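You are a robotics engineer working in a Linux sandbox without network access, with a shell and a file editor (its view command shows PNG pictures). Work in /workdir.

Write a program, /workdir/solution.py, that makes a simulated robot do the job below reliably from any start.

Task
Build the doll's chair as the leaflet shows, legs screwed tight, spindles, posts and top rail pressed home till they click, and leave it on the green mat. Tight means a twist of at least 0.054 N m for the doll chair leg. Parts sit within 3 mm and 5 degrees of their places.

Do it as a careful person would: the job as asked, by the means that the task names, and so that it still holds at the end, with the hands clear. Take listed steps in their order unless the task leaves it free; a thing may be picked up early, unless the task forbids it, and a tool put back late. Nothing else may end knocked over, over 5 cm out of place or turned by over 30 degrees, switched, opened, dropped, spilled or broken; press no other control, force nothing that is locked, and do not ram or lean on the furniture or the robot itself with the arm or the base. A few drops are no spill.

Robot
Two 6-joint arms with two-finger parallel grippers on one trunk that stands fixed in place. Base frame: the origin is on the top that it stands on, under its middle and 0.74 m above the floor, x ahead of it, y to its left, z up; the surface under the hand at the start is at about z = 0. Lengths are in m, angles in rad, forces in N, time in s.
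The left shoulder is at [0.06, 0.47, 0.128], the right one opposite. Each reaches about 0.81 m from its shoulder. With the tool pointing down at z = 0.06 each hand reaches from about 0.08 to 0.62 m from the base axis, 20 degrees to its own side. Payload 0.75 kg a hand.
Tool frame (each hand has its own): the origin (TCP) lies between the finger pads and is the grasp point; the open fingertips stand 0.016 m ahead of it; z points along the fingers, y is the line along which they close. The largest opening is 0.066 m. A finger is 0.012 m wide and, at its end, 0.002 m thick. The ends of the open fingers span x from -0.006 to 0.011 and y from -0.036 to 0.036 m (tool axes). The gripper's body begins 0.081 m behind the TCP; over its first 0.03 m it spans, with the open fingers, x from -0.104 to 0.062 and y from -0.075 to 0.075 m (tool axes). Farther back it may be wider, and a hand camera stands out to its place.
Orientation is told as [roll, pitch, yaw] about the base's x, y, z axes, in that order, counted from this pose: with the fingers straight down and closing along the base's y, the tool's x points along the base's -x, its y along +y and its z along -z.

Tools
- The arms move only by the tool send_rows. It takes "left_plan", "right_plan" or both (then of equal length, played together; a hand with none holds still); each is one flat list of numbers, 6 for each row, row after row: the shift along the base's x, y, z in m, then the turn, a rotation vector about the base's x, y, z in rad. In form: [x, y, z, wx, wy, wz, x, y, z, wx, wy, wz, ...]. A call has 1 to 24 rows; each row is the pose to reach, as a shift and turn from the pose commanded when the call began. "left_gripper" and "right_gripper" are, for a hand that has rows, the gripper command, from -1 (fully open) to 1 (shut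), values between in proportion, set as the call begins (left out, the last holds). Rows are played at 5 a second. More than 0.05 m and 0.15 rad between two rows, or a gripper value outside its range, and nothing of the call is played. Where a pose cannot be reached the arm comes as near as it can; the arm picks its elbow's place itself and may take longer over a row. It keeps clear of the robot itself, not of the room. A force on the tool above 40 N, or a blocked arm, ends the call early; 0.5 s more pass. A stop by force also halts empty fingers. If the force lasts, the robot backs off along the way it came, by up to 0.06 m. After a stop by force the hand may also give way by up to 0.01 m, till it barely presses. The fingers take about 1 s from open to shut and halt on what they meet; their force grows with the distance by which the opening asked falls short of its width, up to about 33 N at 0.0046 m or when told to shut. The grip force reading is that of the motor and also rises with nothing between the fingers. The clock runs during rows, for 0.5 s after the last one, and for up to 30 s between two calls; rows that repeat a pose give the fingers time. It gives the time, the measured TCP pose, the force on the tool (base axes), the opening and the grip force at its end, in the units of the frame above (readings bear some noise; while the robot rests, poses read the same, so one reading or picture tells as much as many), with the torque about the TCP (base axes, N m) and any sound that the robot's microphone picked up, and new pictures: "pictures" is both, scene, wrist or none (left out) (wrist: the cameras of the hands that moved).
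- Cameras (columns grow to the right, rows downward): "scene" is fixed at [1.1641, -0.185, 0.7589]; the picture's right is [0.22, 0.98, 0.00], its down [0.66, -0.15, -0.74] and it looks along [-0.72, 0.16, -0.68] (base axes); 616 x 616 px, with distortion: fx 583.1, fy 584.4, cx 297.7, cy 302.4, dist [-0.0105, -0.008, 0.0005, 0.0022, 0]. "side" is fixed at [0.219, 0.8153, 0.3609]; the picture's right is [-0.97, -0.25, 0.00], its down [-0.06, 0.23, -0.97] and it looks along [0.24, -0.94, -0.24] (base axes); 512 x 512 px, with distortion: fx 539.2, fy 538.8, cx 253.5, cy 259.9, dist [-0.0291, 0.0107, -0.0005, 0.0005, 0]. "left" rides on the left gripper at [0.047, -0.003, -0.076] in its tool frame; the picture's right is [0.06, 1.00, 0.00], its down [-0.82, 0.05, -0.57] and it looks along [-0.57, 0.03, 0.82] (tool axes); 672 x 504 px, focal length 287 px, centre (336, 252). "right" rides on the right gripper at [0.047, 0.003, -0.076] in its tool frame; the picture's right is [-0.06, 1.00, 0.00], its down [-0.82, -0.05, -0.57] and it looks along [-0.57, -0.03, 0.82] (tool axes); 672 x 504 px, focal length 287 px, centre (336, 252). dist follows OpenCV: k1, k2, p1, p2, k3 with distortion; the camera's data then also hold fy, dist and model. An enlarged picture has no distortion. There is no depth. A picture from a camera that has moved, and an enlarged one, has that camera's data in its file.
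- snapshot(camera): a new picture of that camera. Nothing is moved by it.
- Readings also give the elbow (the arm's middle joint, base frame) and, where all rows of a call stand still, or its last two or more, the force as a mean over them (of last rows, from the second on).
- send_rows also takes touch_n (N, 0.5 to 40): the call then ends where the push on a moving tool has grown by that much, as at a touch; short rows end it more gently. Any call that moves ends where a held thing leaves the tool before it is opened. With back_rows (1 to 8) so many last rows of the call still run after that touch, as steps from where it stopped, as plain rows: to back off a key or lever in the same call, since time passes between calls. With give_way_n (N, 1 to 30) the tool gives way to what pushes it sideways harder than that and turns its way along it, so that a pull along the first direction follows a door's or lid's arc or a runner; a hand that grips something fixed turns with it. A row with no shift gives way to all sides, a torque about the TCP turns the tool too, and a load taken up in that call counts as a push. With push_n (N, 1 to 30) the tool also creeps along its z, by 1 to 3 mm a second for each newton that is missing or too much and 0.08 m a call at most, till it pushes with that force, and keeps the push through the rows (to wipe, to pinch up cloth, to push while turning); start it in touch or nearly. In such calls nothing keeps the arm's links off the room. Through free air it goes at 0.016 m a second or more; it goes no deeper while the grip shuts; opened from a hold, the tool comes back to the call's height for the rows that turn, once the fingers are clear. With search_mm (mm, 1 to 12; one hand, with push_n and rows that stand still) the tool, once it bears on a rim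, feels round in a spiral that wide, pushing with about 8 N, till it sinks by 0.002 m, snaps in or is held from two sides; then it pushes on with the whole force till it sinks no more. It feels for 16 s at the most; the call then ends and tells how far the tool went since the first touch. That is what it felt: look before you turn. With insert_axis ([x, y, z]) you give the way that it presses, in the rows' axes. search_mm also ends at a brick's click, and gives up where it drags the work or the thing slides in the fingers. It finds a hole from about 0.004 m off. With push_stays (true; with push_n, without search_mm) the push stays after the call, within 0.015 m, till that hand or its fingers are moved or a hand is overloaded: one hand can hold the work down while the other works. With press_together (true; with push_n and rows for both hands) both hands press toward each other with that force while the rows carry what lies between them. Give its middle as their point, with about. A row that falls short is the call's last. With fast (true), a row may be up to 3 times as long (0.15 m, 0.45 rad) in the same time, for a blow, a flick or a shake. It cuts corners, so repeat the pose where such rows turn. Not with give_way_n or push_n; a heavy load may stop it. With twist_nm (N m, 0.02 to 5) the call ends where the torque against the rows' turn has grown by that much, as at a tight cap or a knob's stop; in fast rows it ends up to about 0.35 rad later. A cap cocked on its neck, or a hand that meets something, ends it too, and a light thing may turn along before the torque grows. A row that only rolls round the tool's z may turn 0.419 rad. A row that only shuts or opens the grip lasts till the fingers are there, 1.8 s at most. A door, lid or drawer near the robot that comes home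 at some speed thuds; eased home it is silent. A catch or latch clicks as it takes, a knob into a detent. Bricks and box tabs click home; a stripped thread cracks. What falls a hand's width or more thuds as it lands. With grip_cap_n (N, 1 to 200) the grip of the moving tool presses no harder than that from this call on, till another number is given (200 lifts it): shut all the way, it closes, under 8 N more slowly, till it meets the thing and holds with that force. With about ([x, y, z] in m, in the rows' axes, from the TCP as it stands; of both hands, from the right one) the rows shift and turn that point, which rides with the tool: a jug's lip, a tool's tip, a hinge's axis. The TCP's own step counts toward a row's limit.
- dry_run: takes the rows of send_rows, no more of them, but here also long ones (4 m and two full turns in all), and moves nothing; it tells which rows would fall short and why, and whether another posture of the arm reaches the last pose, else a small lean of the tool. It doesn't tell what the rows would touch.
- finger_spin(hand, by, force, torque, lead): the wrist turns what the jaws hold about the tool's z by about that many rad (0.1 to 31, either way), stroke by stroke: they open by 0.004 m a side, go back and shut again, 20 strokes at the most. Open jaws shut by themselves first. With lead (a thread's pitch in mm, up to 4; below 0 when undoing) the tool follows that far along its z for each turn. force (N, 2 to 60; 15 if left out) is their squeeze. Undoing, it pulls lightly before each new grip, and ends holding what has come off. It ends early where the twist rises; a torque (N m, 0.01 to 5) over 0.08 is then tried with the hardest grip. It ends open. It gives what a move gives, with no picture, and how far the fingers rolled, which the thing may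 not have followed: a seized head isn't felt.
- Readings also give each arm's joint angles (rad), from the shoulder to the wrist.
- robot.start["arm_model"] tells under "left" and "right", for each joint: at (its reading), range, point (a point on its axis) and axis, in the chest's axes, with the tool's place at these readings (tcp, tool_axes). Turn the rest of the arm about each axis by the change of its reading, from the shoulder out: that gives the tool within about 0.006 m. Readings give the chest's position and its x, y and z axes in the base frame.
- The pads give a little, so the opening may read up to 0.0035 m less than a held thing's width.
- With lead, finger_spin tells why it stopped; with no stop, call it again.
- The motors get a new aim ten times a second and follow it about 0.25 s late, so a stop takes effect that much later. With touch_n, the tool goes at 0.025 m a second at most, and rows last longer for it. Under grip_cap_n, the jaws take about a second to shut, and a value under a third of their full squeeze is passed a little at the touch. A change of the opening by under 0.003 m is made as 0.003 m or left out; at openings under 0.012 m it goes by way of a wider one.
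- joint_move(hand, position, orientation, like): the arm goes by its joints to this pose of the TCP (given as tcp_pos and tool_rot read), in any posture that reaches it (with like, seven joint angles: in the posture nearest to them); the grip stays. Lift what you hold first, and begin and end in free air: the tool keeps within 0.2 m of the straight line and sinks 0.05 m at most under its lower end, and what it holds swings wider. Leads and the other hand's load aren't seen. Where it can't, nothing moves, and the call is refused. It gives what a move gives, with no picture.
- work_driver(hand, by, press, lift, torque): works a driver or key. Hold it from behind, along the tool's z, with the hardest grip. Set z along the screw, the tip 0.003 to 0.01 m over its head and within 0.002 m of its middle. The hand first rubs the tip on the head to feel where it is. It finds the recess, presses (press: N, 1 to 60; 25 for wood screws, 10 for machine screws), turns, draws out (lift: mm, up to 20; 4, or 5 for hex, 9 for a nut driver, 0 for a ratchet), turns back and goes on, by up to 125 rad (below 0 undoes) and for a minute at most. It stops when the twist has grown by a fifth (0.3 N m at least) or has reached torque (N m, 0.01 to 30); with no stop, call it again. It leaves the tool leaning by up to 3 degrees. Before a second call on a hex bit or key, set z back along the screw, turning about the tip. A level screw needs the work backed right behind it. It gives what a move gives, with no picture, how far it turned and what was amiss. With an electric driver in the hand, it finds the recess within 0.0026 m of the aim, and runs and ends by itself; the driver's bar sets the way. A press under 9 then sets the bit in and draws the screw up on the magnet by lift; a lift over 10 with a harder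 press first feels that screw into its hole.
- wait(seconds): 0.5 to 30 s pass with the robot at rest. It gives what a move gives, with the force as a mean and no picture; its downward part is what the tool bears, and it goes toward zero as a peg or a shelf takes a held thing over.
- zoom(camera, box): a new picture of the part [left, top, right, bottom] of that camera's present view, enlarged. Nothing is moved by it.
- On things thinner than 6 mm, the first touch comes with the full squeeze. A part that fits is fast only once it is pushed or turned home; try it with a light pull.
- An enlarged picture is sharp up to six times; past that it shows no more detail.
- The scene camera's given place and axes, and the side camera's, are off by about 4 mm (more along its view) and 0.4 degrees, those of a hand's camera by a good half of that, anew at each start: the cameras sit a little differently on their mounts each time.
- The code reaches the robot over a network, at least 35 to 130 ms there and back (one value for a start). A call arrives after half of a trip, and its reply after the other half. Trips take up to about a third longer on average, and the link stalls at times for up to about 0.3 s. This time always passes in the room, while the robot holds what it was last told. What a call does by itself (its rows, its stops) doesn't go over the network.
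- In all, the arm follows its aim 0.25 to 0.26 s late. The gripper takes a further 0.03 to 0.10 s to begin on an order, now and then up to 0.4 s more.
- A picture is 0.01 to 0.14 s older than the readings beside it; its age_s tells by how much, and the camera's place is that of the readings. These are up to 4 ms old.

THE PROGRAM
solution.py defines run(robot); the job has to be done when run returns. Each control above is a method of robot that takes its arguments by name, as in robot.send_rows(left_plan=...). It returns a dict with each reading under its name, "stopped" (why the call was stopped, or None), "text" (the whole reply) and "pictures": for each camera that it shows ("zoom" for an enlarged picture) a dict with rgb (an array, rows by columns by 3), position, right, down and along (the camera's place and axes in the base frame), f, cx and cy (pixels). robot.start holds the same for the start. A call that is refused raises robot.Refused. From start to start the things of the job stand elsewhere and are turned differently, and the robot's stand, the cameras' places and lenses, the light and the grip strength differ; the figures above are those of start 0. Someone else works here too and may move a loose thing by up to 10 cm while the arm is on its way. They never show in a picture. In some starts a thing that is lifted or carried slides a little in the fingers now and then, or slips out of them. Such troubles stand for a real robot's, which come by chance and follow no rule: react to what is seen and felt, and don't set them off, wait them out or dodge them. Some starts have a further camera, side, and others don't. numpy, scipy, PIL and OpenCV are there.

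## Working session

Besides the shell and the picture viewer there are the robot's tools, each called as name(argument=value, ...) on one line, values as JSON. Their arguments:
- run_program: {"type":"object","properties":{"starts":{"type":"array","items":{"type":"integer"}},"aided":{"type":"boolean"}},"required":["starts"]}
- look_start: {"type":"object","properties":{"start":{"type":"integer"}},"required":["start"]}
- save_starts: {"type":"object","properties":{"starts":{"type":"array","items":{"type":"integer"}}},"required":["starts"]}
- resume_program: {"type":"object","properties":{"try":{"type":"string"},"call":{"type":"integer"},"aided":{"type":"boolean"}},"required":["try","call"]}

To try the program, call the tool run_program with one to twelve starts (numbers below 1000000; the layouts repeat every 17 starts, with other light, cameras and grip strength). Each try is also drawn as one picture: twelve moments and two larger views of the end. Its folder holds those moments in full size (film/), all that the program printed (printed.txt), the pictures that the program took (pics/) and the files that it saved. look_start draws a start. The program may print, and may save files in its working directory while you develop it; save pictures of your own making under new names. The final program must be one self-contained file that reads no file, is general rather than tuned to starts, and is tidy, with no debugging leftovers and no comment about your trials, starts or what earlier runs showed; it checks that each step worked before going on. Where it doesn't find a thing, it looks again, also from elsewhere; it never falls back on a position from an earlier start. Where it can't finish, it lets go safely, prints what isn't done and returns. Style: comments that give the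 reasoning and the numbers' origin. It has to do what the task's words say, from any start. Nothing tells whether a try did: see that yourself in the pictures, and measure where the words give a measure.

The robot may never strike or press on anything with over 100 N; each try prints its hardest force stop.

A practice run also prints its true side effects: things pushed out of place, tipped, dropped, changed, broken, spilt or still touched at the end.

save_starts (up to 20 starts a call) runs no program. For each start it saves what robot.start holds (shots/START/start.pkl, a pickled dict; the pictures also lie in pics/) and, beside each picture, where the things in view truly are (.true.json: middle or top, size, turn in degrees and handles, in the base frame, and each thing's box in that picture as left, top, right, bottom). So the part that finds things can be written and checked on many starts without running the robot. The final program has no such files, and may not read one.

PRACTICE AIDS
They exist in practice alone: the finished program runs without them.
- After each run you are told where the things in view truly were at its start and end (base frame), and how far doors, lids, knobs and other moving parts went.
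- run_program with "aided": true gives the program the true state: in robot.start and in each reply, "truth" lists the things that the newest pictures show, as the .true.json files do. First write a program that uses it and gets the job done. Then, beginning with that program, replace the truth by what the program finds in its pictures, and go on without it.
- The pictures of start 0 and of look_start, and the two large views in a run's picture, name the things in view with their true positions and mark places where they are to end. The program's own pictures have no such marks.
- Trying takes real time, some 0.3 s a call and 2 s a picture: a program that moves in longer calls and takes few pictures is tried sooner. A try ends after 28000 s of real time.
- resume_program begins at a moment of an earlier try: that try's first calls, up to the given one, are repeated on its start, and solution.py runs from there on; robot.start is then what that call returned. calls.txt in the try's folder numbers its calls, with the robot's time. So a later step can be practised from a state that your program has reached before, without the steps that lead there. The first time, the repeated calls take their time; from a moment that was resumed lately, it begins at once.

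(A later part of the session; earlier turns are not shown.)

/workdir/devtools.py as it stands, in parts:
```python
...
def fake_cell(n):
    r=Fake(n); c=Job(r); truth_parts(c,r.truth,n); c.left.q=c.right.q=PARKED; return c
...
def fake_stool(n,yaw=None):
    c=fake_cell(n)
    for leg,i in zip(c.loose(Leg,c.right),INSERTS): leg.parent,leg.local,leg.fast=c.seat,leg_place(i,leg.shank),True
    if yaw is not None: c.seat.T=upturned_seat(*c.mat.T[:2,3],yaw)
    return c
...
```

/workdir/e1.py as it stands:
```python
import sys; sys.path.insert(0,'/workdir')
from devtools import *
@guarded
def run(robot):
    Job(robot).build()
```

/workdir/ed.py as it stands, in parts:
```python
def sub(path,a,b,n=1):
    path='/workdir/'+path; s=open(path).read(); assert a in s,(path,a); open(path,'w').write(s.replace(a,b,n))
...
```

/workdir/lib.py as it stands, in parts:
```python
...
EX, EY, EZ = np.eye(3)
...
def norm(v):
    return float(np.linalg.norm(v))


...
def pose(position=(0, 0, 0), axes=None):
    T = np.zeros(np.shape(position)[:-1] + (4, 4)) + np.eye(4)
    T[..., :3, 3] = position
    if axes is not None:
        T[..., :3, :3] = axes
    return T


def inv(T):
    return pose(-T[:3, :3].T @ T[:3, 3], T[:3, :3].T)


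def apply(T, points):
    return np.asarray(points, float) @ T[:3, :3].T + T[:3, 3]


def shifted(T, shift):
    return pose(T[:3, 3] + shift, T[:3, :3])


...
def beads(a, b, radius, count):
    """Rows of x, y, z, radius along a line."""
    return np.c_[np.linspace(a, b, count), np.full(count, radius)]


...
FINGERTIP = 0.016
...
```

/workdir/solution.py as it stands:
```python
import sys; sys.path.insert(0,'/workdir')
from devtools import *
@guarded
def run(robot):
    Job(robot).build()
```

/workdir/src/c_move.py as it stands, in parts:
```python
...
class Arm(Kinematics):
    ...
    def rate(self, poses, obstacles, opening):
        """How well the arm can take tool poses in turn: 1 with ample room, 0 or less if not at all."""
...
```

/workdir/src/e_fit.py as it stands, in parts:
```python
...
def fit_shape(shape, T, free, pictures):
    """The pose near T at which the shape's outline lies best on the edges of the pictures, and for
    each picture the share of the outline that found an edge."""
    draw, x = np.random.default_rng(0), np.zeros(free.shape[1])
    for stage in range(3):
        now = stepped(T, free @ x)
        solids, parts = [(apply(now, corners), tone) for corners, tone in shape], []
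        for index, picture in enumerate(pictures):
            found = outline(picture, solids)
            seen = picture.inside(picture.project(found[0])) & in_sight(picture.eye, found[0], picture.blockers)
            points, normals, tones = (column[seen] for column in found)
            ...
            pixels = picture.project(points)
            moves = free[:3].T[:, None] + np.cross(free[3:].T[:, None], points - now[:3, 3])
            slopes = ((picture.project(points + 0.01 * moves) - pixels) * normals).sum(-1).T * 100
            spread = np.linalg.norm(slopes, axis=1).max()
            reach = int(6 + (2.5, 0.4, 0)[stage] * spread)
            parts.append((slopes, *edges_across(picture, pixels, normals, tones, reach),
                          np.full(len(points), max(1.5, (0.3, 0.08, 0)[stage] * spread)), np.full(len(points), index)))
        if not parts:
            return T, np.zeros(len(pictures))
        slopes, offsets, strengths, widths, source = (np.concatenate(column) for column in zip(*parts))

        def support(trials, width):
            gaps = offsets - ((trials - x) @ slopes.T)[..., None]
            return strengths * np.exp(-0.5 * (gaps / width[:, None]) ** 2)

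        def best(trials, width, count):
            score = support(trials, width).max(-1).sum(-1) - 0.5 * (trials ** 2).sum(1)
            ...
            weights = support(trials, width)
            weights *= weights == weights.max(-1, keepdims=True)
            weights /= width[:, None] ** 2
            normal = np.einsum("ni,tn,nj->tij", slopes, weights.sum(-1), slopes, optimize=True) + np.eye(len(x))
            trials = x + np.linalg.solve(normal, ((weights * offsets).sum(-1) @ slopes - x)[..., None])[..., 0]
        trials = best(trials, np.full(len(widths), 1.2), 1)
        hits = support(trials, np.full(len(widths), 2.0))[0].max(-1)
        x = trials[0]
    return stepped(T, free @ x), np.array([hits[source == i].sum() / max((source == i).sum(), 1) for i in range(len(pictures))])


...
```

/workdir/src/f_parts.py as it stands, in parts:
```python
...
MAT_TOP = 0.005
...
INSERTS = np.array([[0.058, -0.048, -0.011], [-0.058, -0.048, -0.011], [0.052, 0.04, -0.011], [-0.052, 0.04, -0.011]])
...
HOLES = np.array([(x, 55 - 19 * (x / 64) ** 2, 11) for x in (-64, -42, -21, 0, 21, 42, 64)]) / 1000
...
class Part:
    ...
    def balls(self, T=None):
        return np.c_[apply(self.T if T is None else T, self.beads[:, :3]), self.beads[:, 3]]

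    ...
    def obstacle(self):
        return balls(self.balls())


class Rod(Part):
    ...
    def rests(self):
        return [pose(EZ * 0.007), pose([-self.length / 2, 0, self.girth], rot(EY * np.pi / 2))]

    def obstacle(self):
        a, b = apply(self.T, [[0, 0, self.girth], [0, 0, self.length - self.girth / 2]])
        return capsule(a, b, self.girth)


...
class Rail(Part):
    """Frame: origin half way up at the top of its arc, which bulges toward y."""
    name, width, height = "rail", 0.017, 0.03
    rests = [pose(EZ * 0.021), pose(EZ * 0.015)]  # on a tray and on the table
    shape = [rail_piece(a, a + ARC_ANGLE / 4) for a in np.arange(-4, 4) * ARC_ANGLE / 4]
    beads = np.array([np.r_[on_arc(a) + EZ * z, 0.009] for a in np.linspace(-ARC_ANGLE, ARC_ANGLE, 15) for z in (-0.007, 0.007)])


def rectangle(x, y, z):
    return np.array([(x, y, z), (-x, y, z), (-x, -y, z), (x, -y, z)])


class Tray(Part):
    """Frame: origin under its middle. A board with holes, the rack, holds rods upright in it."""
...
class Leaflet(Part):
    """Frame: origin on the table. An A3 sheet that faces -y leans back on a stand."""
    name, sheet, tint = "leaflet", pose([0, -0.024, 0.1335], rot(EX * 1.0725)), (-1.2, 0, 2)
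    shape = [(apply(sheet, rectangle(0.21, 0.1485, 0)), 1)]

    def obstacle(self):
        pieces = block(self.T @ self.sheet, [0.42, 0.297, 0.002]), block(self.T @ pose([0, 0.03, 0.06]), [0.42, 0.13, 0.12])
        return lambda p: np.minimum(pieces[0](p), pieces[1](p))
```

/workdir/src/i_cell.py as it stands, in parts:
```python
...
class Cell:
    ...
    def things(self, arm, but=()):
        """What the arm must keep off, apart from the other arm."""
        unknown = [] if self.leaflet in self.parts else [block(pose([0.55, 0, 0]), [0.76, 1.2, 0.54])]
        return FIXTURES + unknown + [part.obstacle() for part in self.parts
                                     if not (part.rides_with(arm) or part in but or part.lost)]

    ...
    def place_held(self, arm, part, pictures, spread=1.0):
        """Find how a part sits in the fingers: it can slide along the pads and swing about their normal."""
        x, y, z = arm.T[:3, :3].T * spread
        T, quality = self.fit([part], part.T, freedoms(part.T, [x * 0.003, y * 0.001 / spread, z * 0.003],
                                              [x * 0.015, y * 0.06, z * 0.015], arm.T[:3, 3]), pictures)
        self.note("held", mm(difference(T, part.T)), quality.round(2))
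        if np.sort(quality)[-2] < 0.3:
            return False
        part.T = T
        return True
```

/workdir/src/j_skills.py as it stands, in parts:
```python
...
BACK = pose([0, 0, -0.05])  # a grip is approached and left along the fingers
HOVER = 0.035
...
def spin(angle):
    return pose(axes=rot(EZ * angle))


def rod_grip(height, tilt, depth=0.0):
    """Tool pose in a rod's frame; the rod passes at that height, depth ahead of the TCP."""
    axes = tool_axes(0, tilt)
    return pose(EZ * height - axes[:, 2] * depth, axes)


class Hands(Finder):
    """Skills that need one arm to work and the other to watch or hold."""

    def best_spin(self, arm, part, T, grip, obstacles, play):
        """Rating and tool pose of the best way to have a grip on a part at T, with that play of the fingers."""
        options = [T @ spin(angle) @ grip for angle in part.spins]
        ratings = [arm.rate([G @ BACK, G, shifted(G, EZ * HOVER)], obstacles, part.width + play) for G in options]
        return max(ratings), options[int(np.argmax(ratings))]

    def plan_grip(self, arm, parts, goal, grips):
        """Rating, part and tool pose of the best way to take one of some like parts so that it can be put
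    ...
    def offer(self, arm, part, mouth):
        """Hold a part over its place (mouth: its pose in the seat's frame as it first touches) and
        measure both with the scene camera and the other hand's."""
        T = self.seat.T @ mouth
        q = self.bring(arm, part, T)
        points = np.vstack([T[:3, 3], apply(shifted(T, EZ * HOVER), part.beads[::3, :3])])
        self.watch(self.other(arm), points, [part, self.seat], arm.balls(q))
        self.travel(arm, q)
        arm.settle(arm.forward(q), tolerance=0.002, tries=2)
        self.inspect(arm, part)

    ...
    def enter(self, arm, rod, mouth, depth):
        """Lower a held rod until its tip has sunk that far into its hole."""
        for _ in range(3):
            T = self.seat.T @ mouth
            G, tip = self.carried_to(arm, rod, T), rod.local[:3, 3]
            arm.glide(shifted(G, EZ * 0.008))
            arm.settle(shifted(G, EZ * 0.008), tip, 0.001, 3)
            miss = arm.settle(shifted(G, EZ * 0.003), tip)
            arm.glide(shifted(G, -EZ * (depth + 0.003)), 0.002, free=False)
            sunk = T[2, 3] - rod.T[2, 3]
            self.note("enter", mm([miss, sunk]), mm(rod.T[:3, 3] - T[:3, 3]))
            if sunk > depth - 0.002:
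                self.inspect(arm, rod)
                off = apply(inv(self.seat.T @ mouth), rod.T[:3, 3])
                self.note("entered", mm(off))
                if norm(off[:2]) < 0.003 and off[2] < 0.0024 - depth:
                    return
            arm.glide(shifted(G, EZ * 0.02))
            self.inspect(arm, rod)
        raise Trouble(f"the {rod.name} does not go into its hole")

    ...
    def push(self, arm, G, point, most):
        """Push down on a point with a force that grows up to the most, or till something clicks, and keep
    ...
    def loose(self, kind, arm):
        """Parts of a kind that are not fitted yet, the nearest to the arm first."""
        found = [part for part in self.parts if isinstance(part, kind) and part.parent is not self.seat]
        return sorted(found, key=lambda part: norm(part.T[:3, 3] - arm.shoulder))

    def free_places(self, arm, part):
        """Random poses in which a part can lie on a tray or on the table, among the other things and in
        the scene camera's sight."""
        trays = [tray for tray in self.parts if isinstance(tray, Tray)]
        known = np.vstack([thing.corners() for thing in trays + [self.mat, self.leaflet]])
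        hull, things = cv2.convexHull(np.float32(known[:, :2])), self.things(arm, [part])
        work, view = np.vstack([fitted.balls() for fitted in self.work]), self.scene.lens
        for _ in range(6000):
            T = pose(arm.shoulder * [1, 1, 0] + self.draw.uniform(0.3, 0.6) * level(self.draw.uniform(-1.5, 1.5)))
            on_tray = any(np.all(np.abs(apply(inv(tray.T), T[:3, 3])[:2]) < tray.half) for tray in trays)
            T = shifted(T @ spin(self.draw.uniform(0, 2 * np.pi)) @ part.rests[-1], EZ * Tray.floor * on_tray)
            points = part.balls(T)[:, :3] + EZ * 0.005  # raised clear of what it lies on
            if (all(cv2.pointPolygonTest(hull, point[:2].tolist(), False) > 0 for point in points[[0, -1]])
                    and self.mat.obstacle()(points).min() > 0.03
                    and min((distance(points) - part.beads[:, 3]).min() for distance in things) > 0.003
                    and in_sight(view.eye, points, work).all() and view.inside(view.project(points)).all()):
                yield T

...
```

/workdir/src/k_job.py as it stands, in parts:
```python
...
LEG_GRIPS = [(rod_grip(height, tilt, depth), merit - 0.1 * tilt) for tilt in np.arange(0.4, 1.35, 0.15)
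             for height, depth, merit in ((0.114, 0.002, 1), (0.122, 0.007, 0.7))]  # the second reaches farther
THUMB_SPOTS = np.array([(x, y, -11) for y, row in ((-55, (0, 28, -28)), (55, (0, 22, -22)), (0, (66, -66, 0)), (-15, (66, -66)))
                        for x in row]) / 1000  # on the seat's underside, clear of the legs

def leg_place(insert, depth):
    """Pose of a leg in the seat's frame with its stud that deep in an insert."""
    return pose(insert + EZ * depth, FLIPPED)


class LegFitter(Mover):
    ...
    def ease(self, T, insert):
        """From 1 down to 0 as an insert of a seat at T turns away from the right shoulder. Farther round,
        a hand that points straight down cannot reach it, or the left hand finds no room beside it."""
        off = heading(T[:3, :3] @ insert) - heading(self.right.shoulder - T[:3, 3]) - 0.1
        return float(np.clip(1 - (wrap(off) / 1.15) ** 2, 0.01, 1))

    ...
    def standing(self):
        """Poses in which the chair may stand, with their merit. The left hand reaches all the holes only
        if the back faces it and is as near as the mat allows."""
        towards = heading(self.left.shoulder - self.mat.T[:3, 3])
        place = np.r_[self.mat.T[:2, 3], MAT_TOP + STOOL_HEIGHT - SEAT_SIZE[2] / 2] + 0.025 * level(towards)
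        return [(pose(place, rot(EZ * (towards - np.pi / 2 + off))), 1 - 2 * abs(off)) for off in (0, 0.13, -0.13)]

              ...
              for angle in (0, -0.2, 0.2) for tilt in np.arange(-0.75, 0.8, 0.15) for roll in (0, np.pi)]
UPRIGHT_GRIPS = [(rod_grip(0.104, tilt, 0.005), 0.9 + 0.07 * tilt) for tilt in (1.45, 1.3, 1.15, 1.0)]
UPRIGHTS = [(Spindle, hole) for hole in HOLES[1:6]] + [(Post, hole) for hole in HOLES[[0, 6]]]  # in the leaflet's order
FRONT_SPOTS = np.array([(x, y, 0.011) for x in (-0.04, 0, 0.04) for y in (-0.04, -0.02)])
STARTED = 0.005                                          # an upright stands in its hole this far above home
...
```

View /workdir/view/a.png

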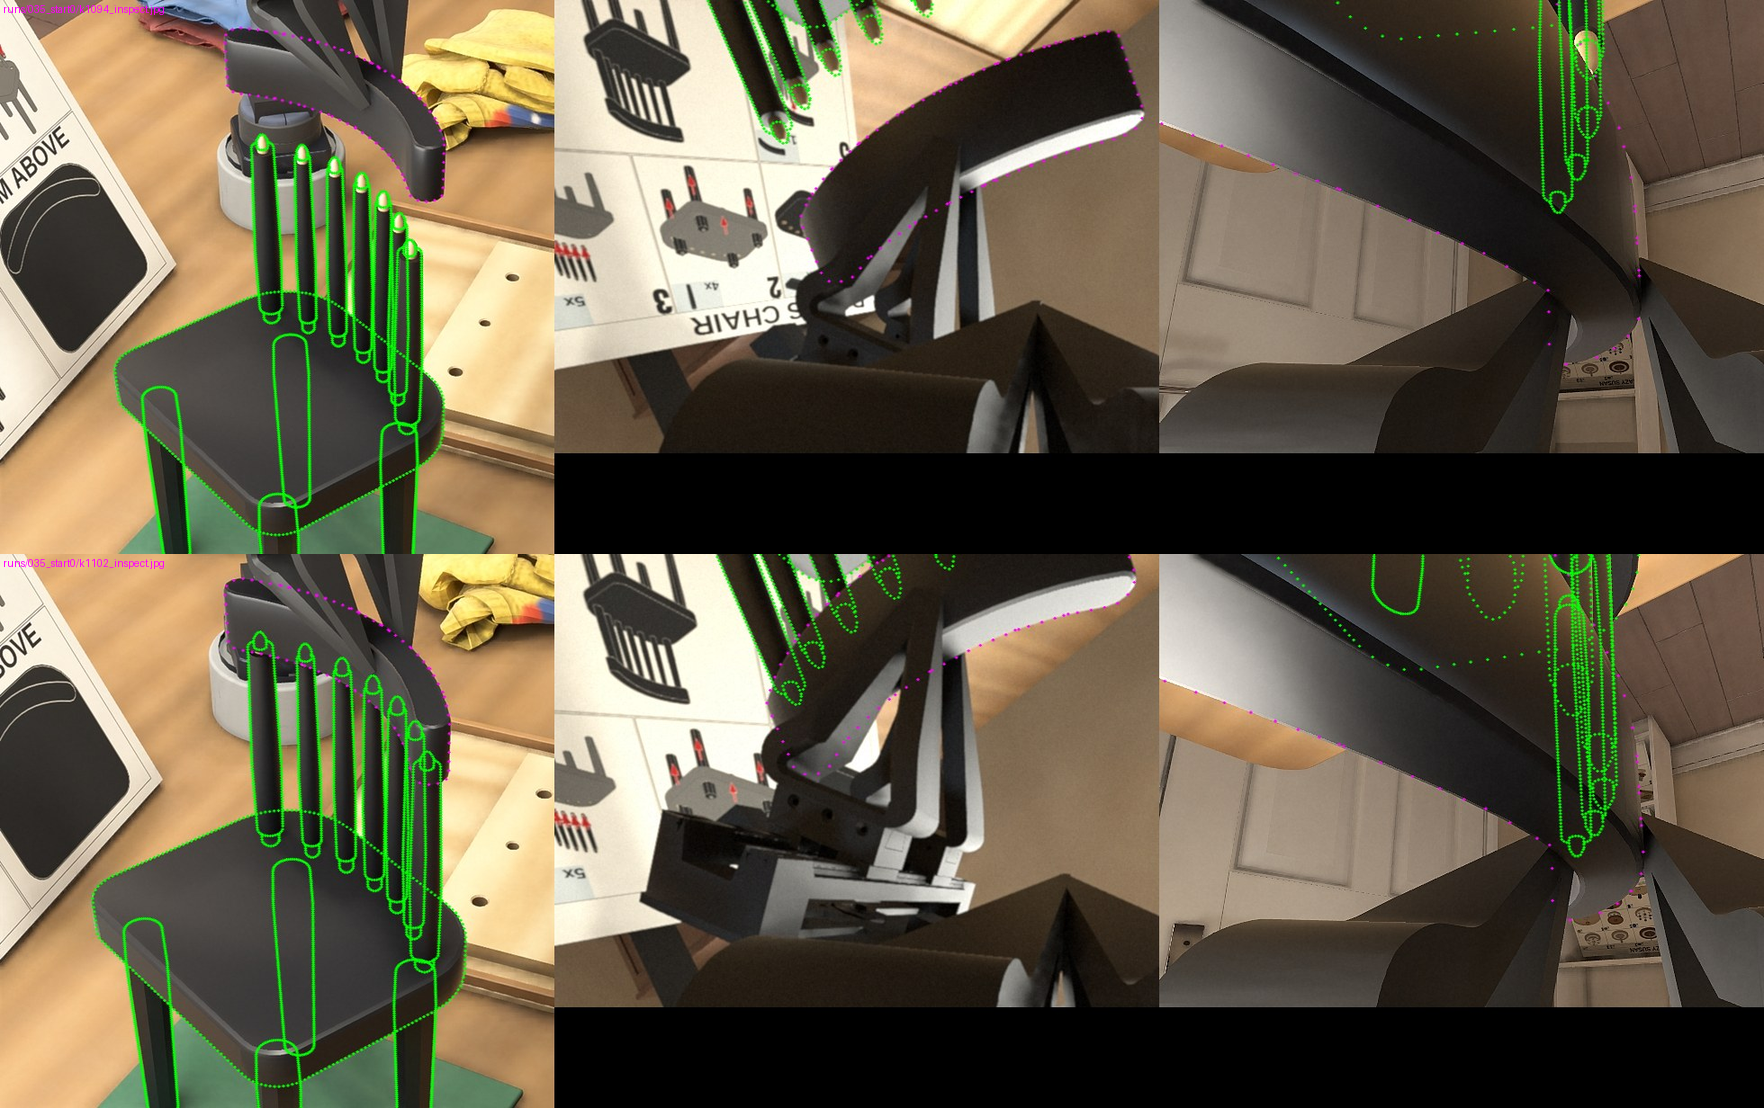

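```bash
cd /workdir && python3 - <<'E'
from ed import *
sub('src/f_parts.py','''    shape = [(apply(sheet, rectangle(0.21, 0.1485, 0)), 1)]
''','''    shape = [(np.array([(x, y, z) for x in (-0.21, 0.21) for y, z in ((-0.096, 0.002), (0.056, 0.265))]), 1)]
''')
sub('src/e_fit.py','''    each picture the share of the outline that found an edge."""''','''    each picture that shows it the share of the outline that found an edge."""''')
sub('src/e_fit.py','return T, np.zeros(len(pictures))','return T, np.zeros(1)')
sub('src/e_fit.py','np.array([hits[source == i].sum() / max((source == i).sum(), 1) for i in range(len(pictures))])','np.array([hits[source == i].mean() for i in np.unique(source)])')
sub('src/i_cell.py','if np.sort(quality)[-2] < 0.3:','if np.sum(quality > 0.3) < 2:')
sub('src/j_skills.py','''        points = np.vstack([T[:3, 3], apply(shifted''','''        points = np.vstack([T[:3, 3], apply(self.seat.T, mouth[:3, 3] * [1, 1, 0.1]), apply(shifted''')
sub('src/j_skills.py','and self.mat.obstacle()(points).min() > 0.03','and min(thing.obstacle()(points).min() for thing in (self.mat, self.leaflet)) > 0.04')
sub('src/j_skills.py','''            sunk = T[2, 3] - rod.T[2, 3]
''','''            if T[2, 3] - rod.T[2, 3] < depth - 0.001:
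                self.push(arm, shifted(G, -EZ * depth), rod.T[:3, 3], 9)
            sunk = T[2, 3] - rod.T[2, 3]
''')
# lying parts
sub('src/j_skills.py','''        options = [T @ spin(angle) @ grip for angle in part.spins]
        ratings = [arm.rate([G @ BACK, G, shifted(G, EZ * HOVER)], obstacles, part.width + play) for G in options]
''','''        options = [T @ spin(angle) @ grip for angle in part.spins]
        graze = 0.007 * (abs(T[2, 2]) < 0.5)  # for a lying rod the fingertips have to come down on the table
        ratings = [arm.rate([G @ BACK, shifted(G, EZ * graze), shifted(G, EZ * HOVER)], obstacles, part.width + play) for G in options]
''')
sub('src/j_skills.py','''class Hands(Finder):''','''def shallow_grips(kind, height, tilts):
    """Grips with the fingertips' lowest corner level with the side of a rod, to take it when it lies."""
    return [(rod_grip(height, tilt, FINGERTIP - (0.9 * kind.girth - 0.007 * np.cos(tilt)) / np.sin(tilt)) @ spin(roll), 0.3 + 0.2 * tilt)
            for tilt in tilts for roll in (0, np.pi)]


class Hands(Finder):''')
sub('src/k_job.py','''  # the second reaches farther
''','''  # the second reaches farther
LEG_GRIPS += shallow_grips(Leg, 0.1, (0.7, 0.85, 1.0, 1.15, 1.3, 1.45))
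''')
sub('src/k_job.py','''for tilt in (1.45, 1.3, 1.15, 1.0)]
''','''for tilt in (1.45, 1.3, 1.15, 1.0)]
UPRIGHT_GRIPS += shallow_grips(Spindle, 0.1, (1.3, 1.45, 1.6))
''')
sub('src/j_skills.py','''        return max(ratings), options[int(np.argmax(ratings))]''','''        if graze:
            ratings = [rating if G[2, 3] + FINGERTIP * G[2, 2] > T[2, 3] - 0.001 - part.girth else -1 for rating, G in zip(ratings, options)]
        return max(ratings), options[int(np.argmax(ratings))]''')
sub('src/f_parts.py','''    name, width, height = "rail", 0.017, 0.03
''','''    name, width, height, girth = "rail", 0.017, 0.03, 0.0082
''')
E
python3 build.py && cat > t1.py <<'E'
from devtools import *
rng=np.random.default_rng(0)
for n in (0,5,13):
    for K,arm,grips in ((Leg,'right',LEG_GRIPS),(Spindle,'left',UPRIGHT_GRIPS)):
        c=fake_cell(n) if K is Leg else fake_stool(n); a=getattr(c,arm)
        if K is Leg: goal=c.seat.T@leg_place(max(INSERTS,key=lambda i:c.ease(c.seat.T,i)),0)
        else: c.seat.T=c.standing()[0][0]; goal=c.seat.T@pose(HOLES[2])
        part=c.loose(K,a)[0]; src=part.T[:3,3]; o=[]
        print(n,K.name,'place by tilt',[round(c.best_spin(a,part,goal,g,c.things(a,[part]),0.004)[0],1) for g,m in grips if m<0.63 and abs(g[2,3]-.1)<.012])
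        for k in range(12):
            for _ in range(200):
                xy=src+(goal[:3,3]-src)*rng.uniform(0,1)+rng.normal(size=3)*.05; xy[2]=0
                z=Tray.floor if any(np.all(np.abs(apply(inv(t.T),xy)[:2])<t.half) for t in c.parts if isinstance(t,Tray)) else MAT_TOP if c.mat.obstacle()(xy+EZ*.003)<0 else 0
                T=pose(xy+EZ*z)@spin(rng.uniform(0,6.3))@part.rests[1]
                if min((d(part.balls(T)[:,:3]+EZ*.002)-part.beads[:,3]).min() for d in c.things(a,[part]))>0: break
            part.parent=None; part.T=T
            o.append((round(norm((xy-a.shoulder)[:2]),2),round(c.plan_grip(a,[part],goal,grips)[0],2)))
        print('   ',o)
E
python3 t1.py
```

```text
0 leg place by tilt [1.0, 1.0, 1.0, 1.0, 1.0, 1.0, 1.0, 1.0, 1.0, 1.0, 1.0, 0.7]
    [(0.63, 0.0), (0.57, 0.0), (0.46, 0.6), (0.53, 0.0), (0.6, 0.0), (0.46, 0.59), (0.58, 0.14), (0.6, 0.0), (0.64, 0.25), (0.57, 0.07), (0.46, 0.0), (0.51, 0.0)]
0 spindle place by tilt [1.0, 1.0, 1.0, 1.0, 1.0, 1.0]
    [(0.58, 0.0), (0.6, 0.0), (0.65, 0.0), (0.57, 0.0), (0.66, 0.0), (0.62, 0.1), (0.58, 0.0), (0.67, 0.0), (0.58, 0.0), (0.57, 0.0), (0.55, 0.26), (0.44, 0.18)]
5 leg place by tilt [1.0, 1.0, 1.0, 1.0, 1.0, 1.0, 1.0, 1.0, 1.0, 0.8, 0.9, 0.3]
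    [(0.45, 0.3), (0.53, 0.14), (0.51, 0.0), (0.49, 0.08), (0.54, 0.0), (0.47, 0.46), (0.41, 0.19), (0.46, 0.46), (0.45, 0.29), (0.56, 0.0), (0.55, 0.0), (0.58, 0.06)]
5 spindle place by tilt [1.0, 1.0, 1.0, 1.0, 1.0, 0.8]
    [(0.53, 0.0), (0.36, 0.04), (0.59, 0.0), (0.51, 0.0), (0.57, 0.13), (0.58, 0.0), (0.58, 0.0), (0.53, 0.0), (0.57, 0.0), (0.55, 0.0), (0.52, 0.56), (0.57, 0.04)]
13 leg place by tilt [1.0, 1.0, 1.0, 1.0, 1.0, 1.0, 1.0, 1.0, 1.0, 1.0, 1.0, 0.4]
    [(0.56, 0.11), (0.66, 0.0), (0.7, 0.0), (0.38, 0.59), (0.43, 0.35), (0.64, 0.03), (0.43, 0.48), (0.59, 0.35), (0.5, 0.57), (0.54, 0.06), (0.41, 0.59), (0.6, 0.35)]
13 spindle place by tilt [1.0, 1.0, 1.0, 1.0, 1.0, 1.0]
    [(0.54, 0.03), (0.57, 0.18), (0.57, 0.12), (0.59, 0.16), (0.57, 0.17), (0.58, 0.03), (0.57, 0.47), (0.57, 0.02), (0.67, 0.0), (0.63, 0.0), (0.55, 0.0), (0.64, 0.26)]
```

```bash
cd /workdir && cp e1.py solution.py
```

```text
(no output)
```

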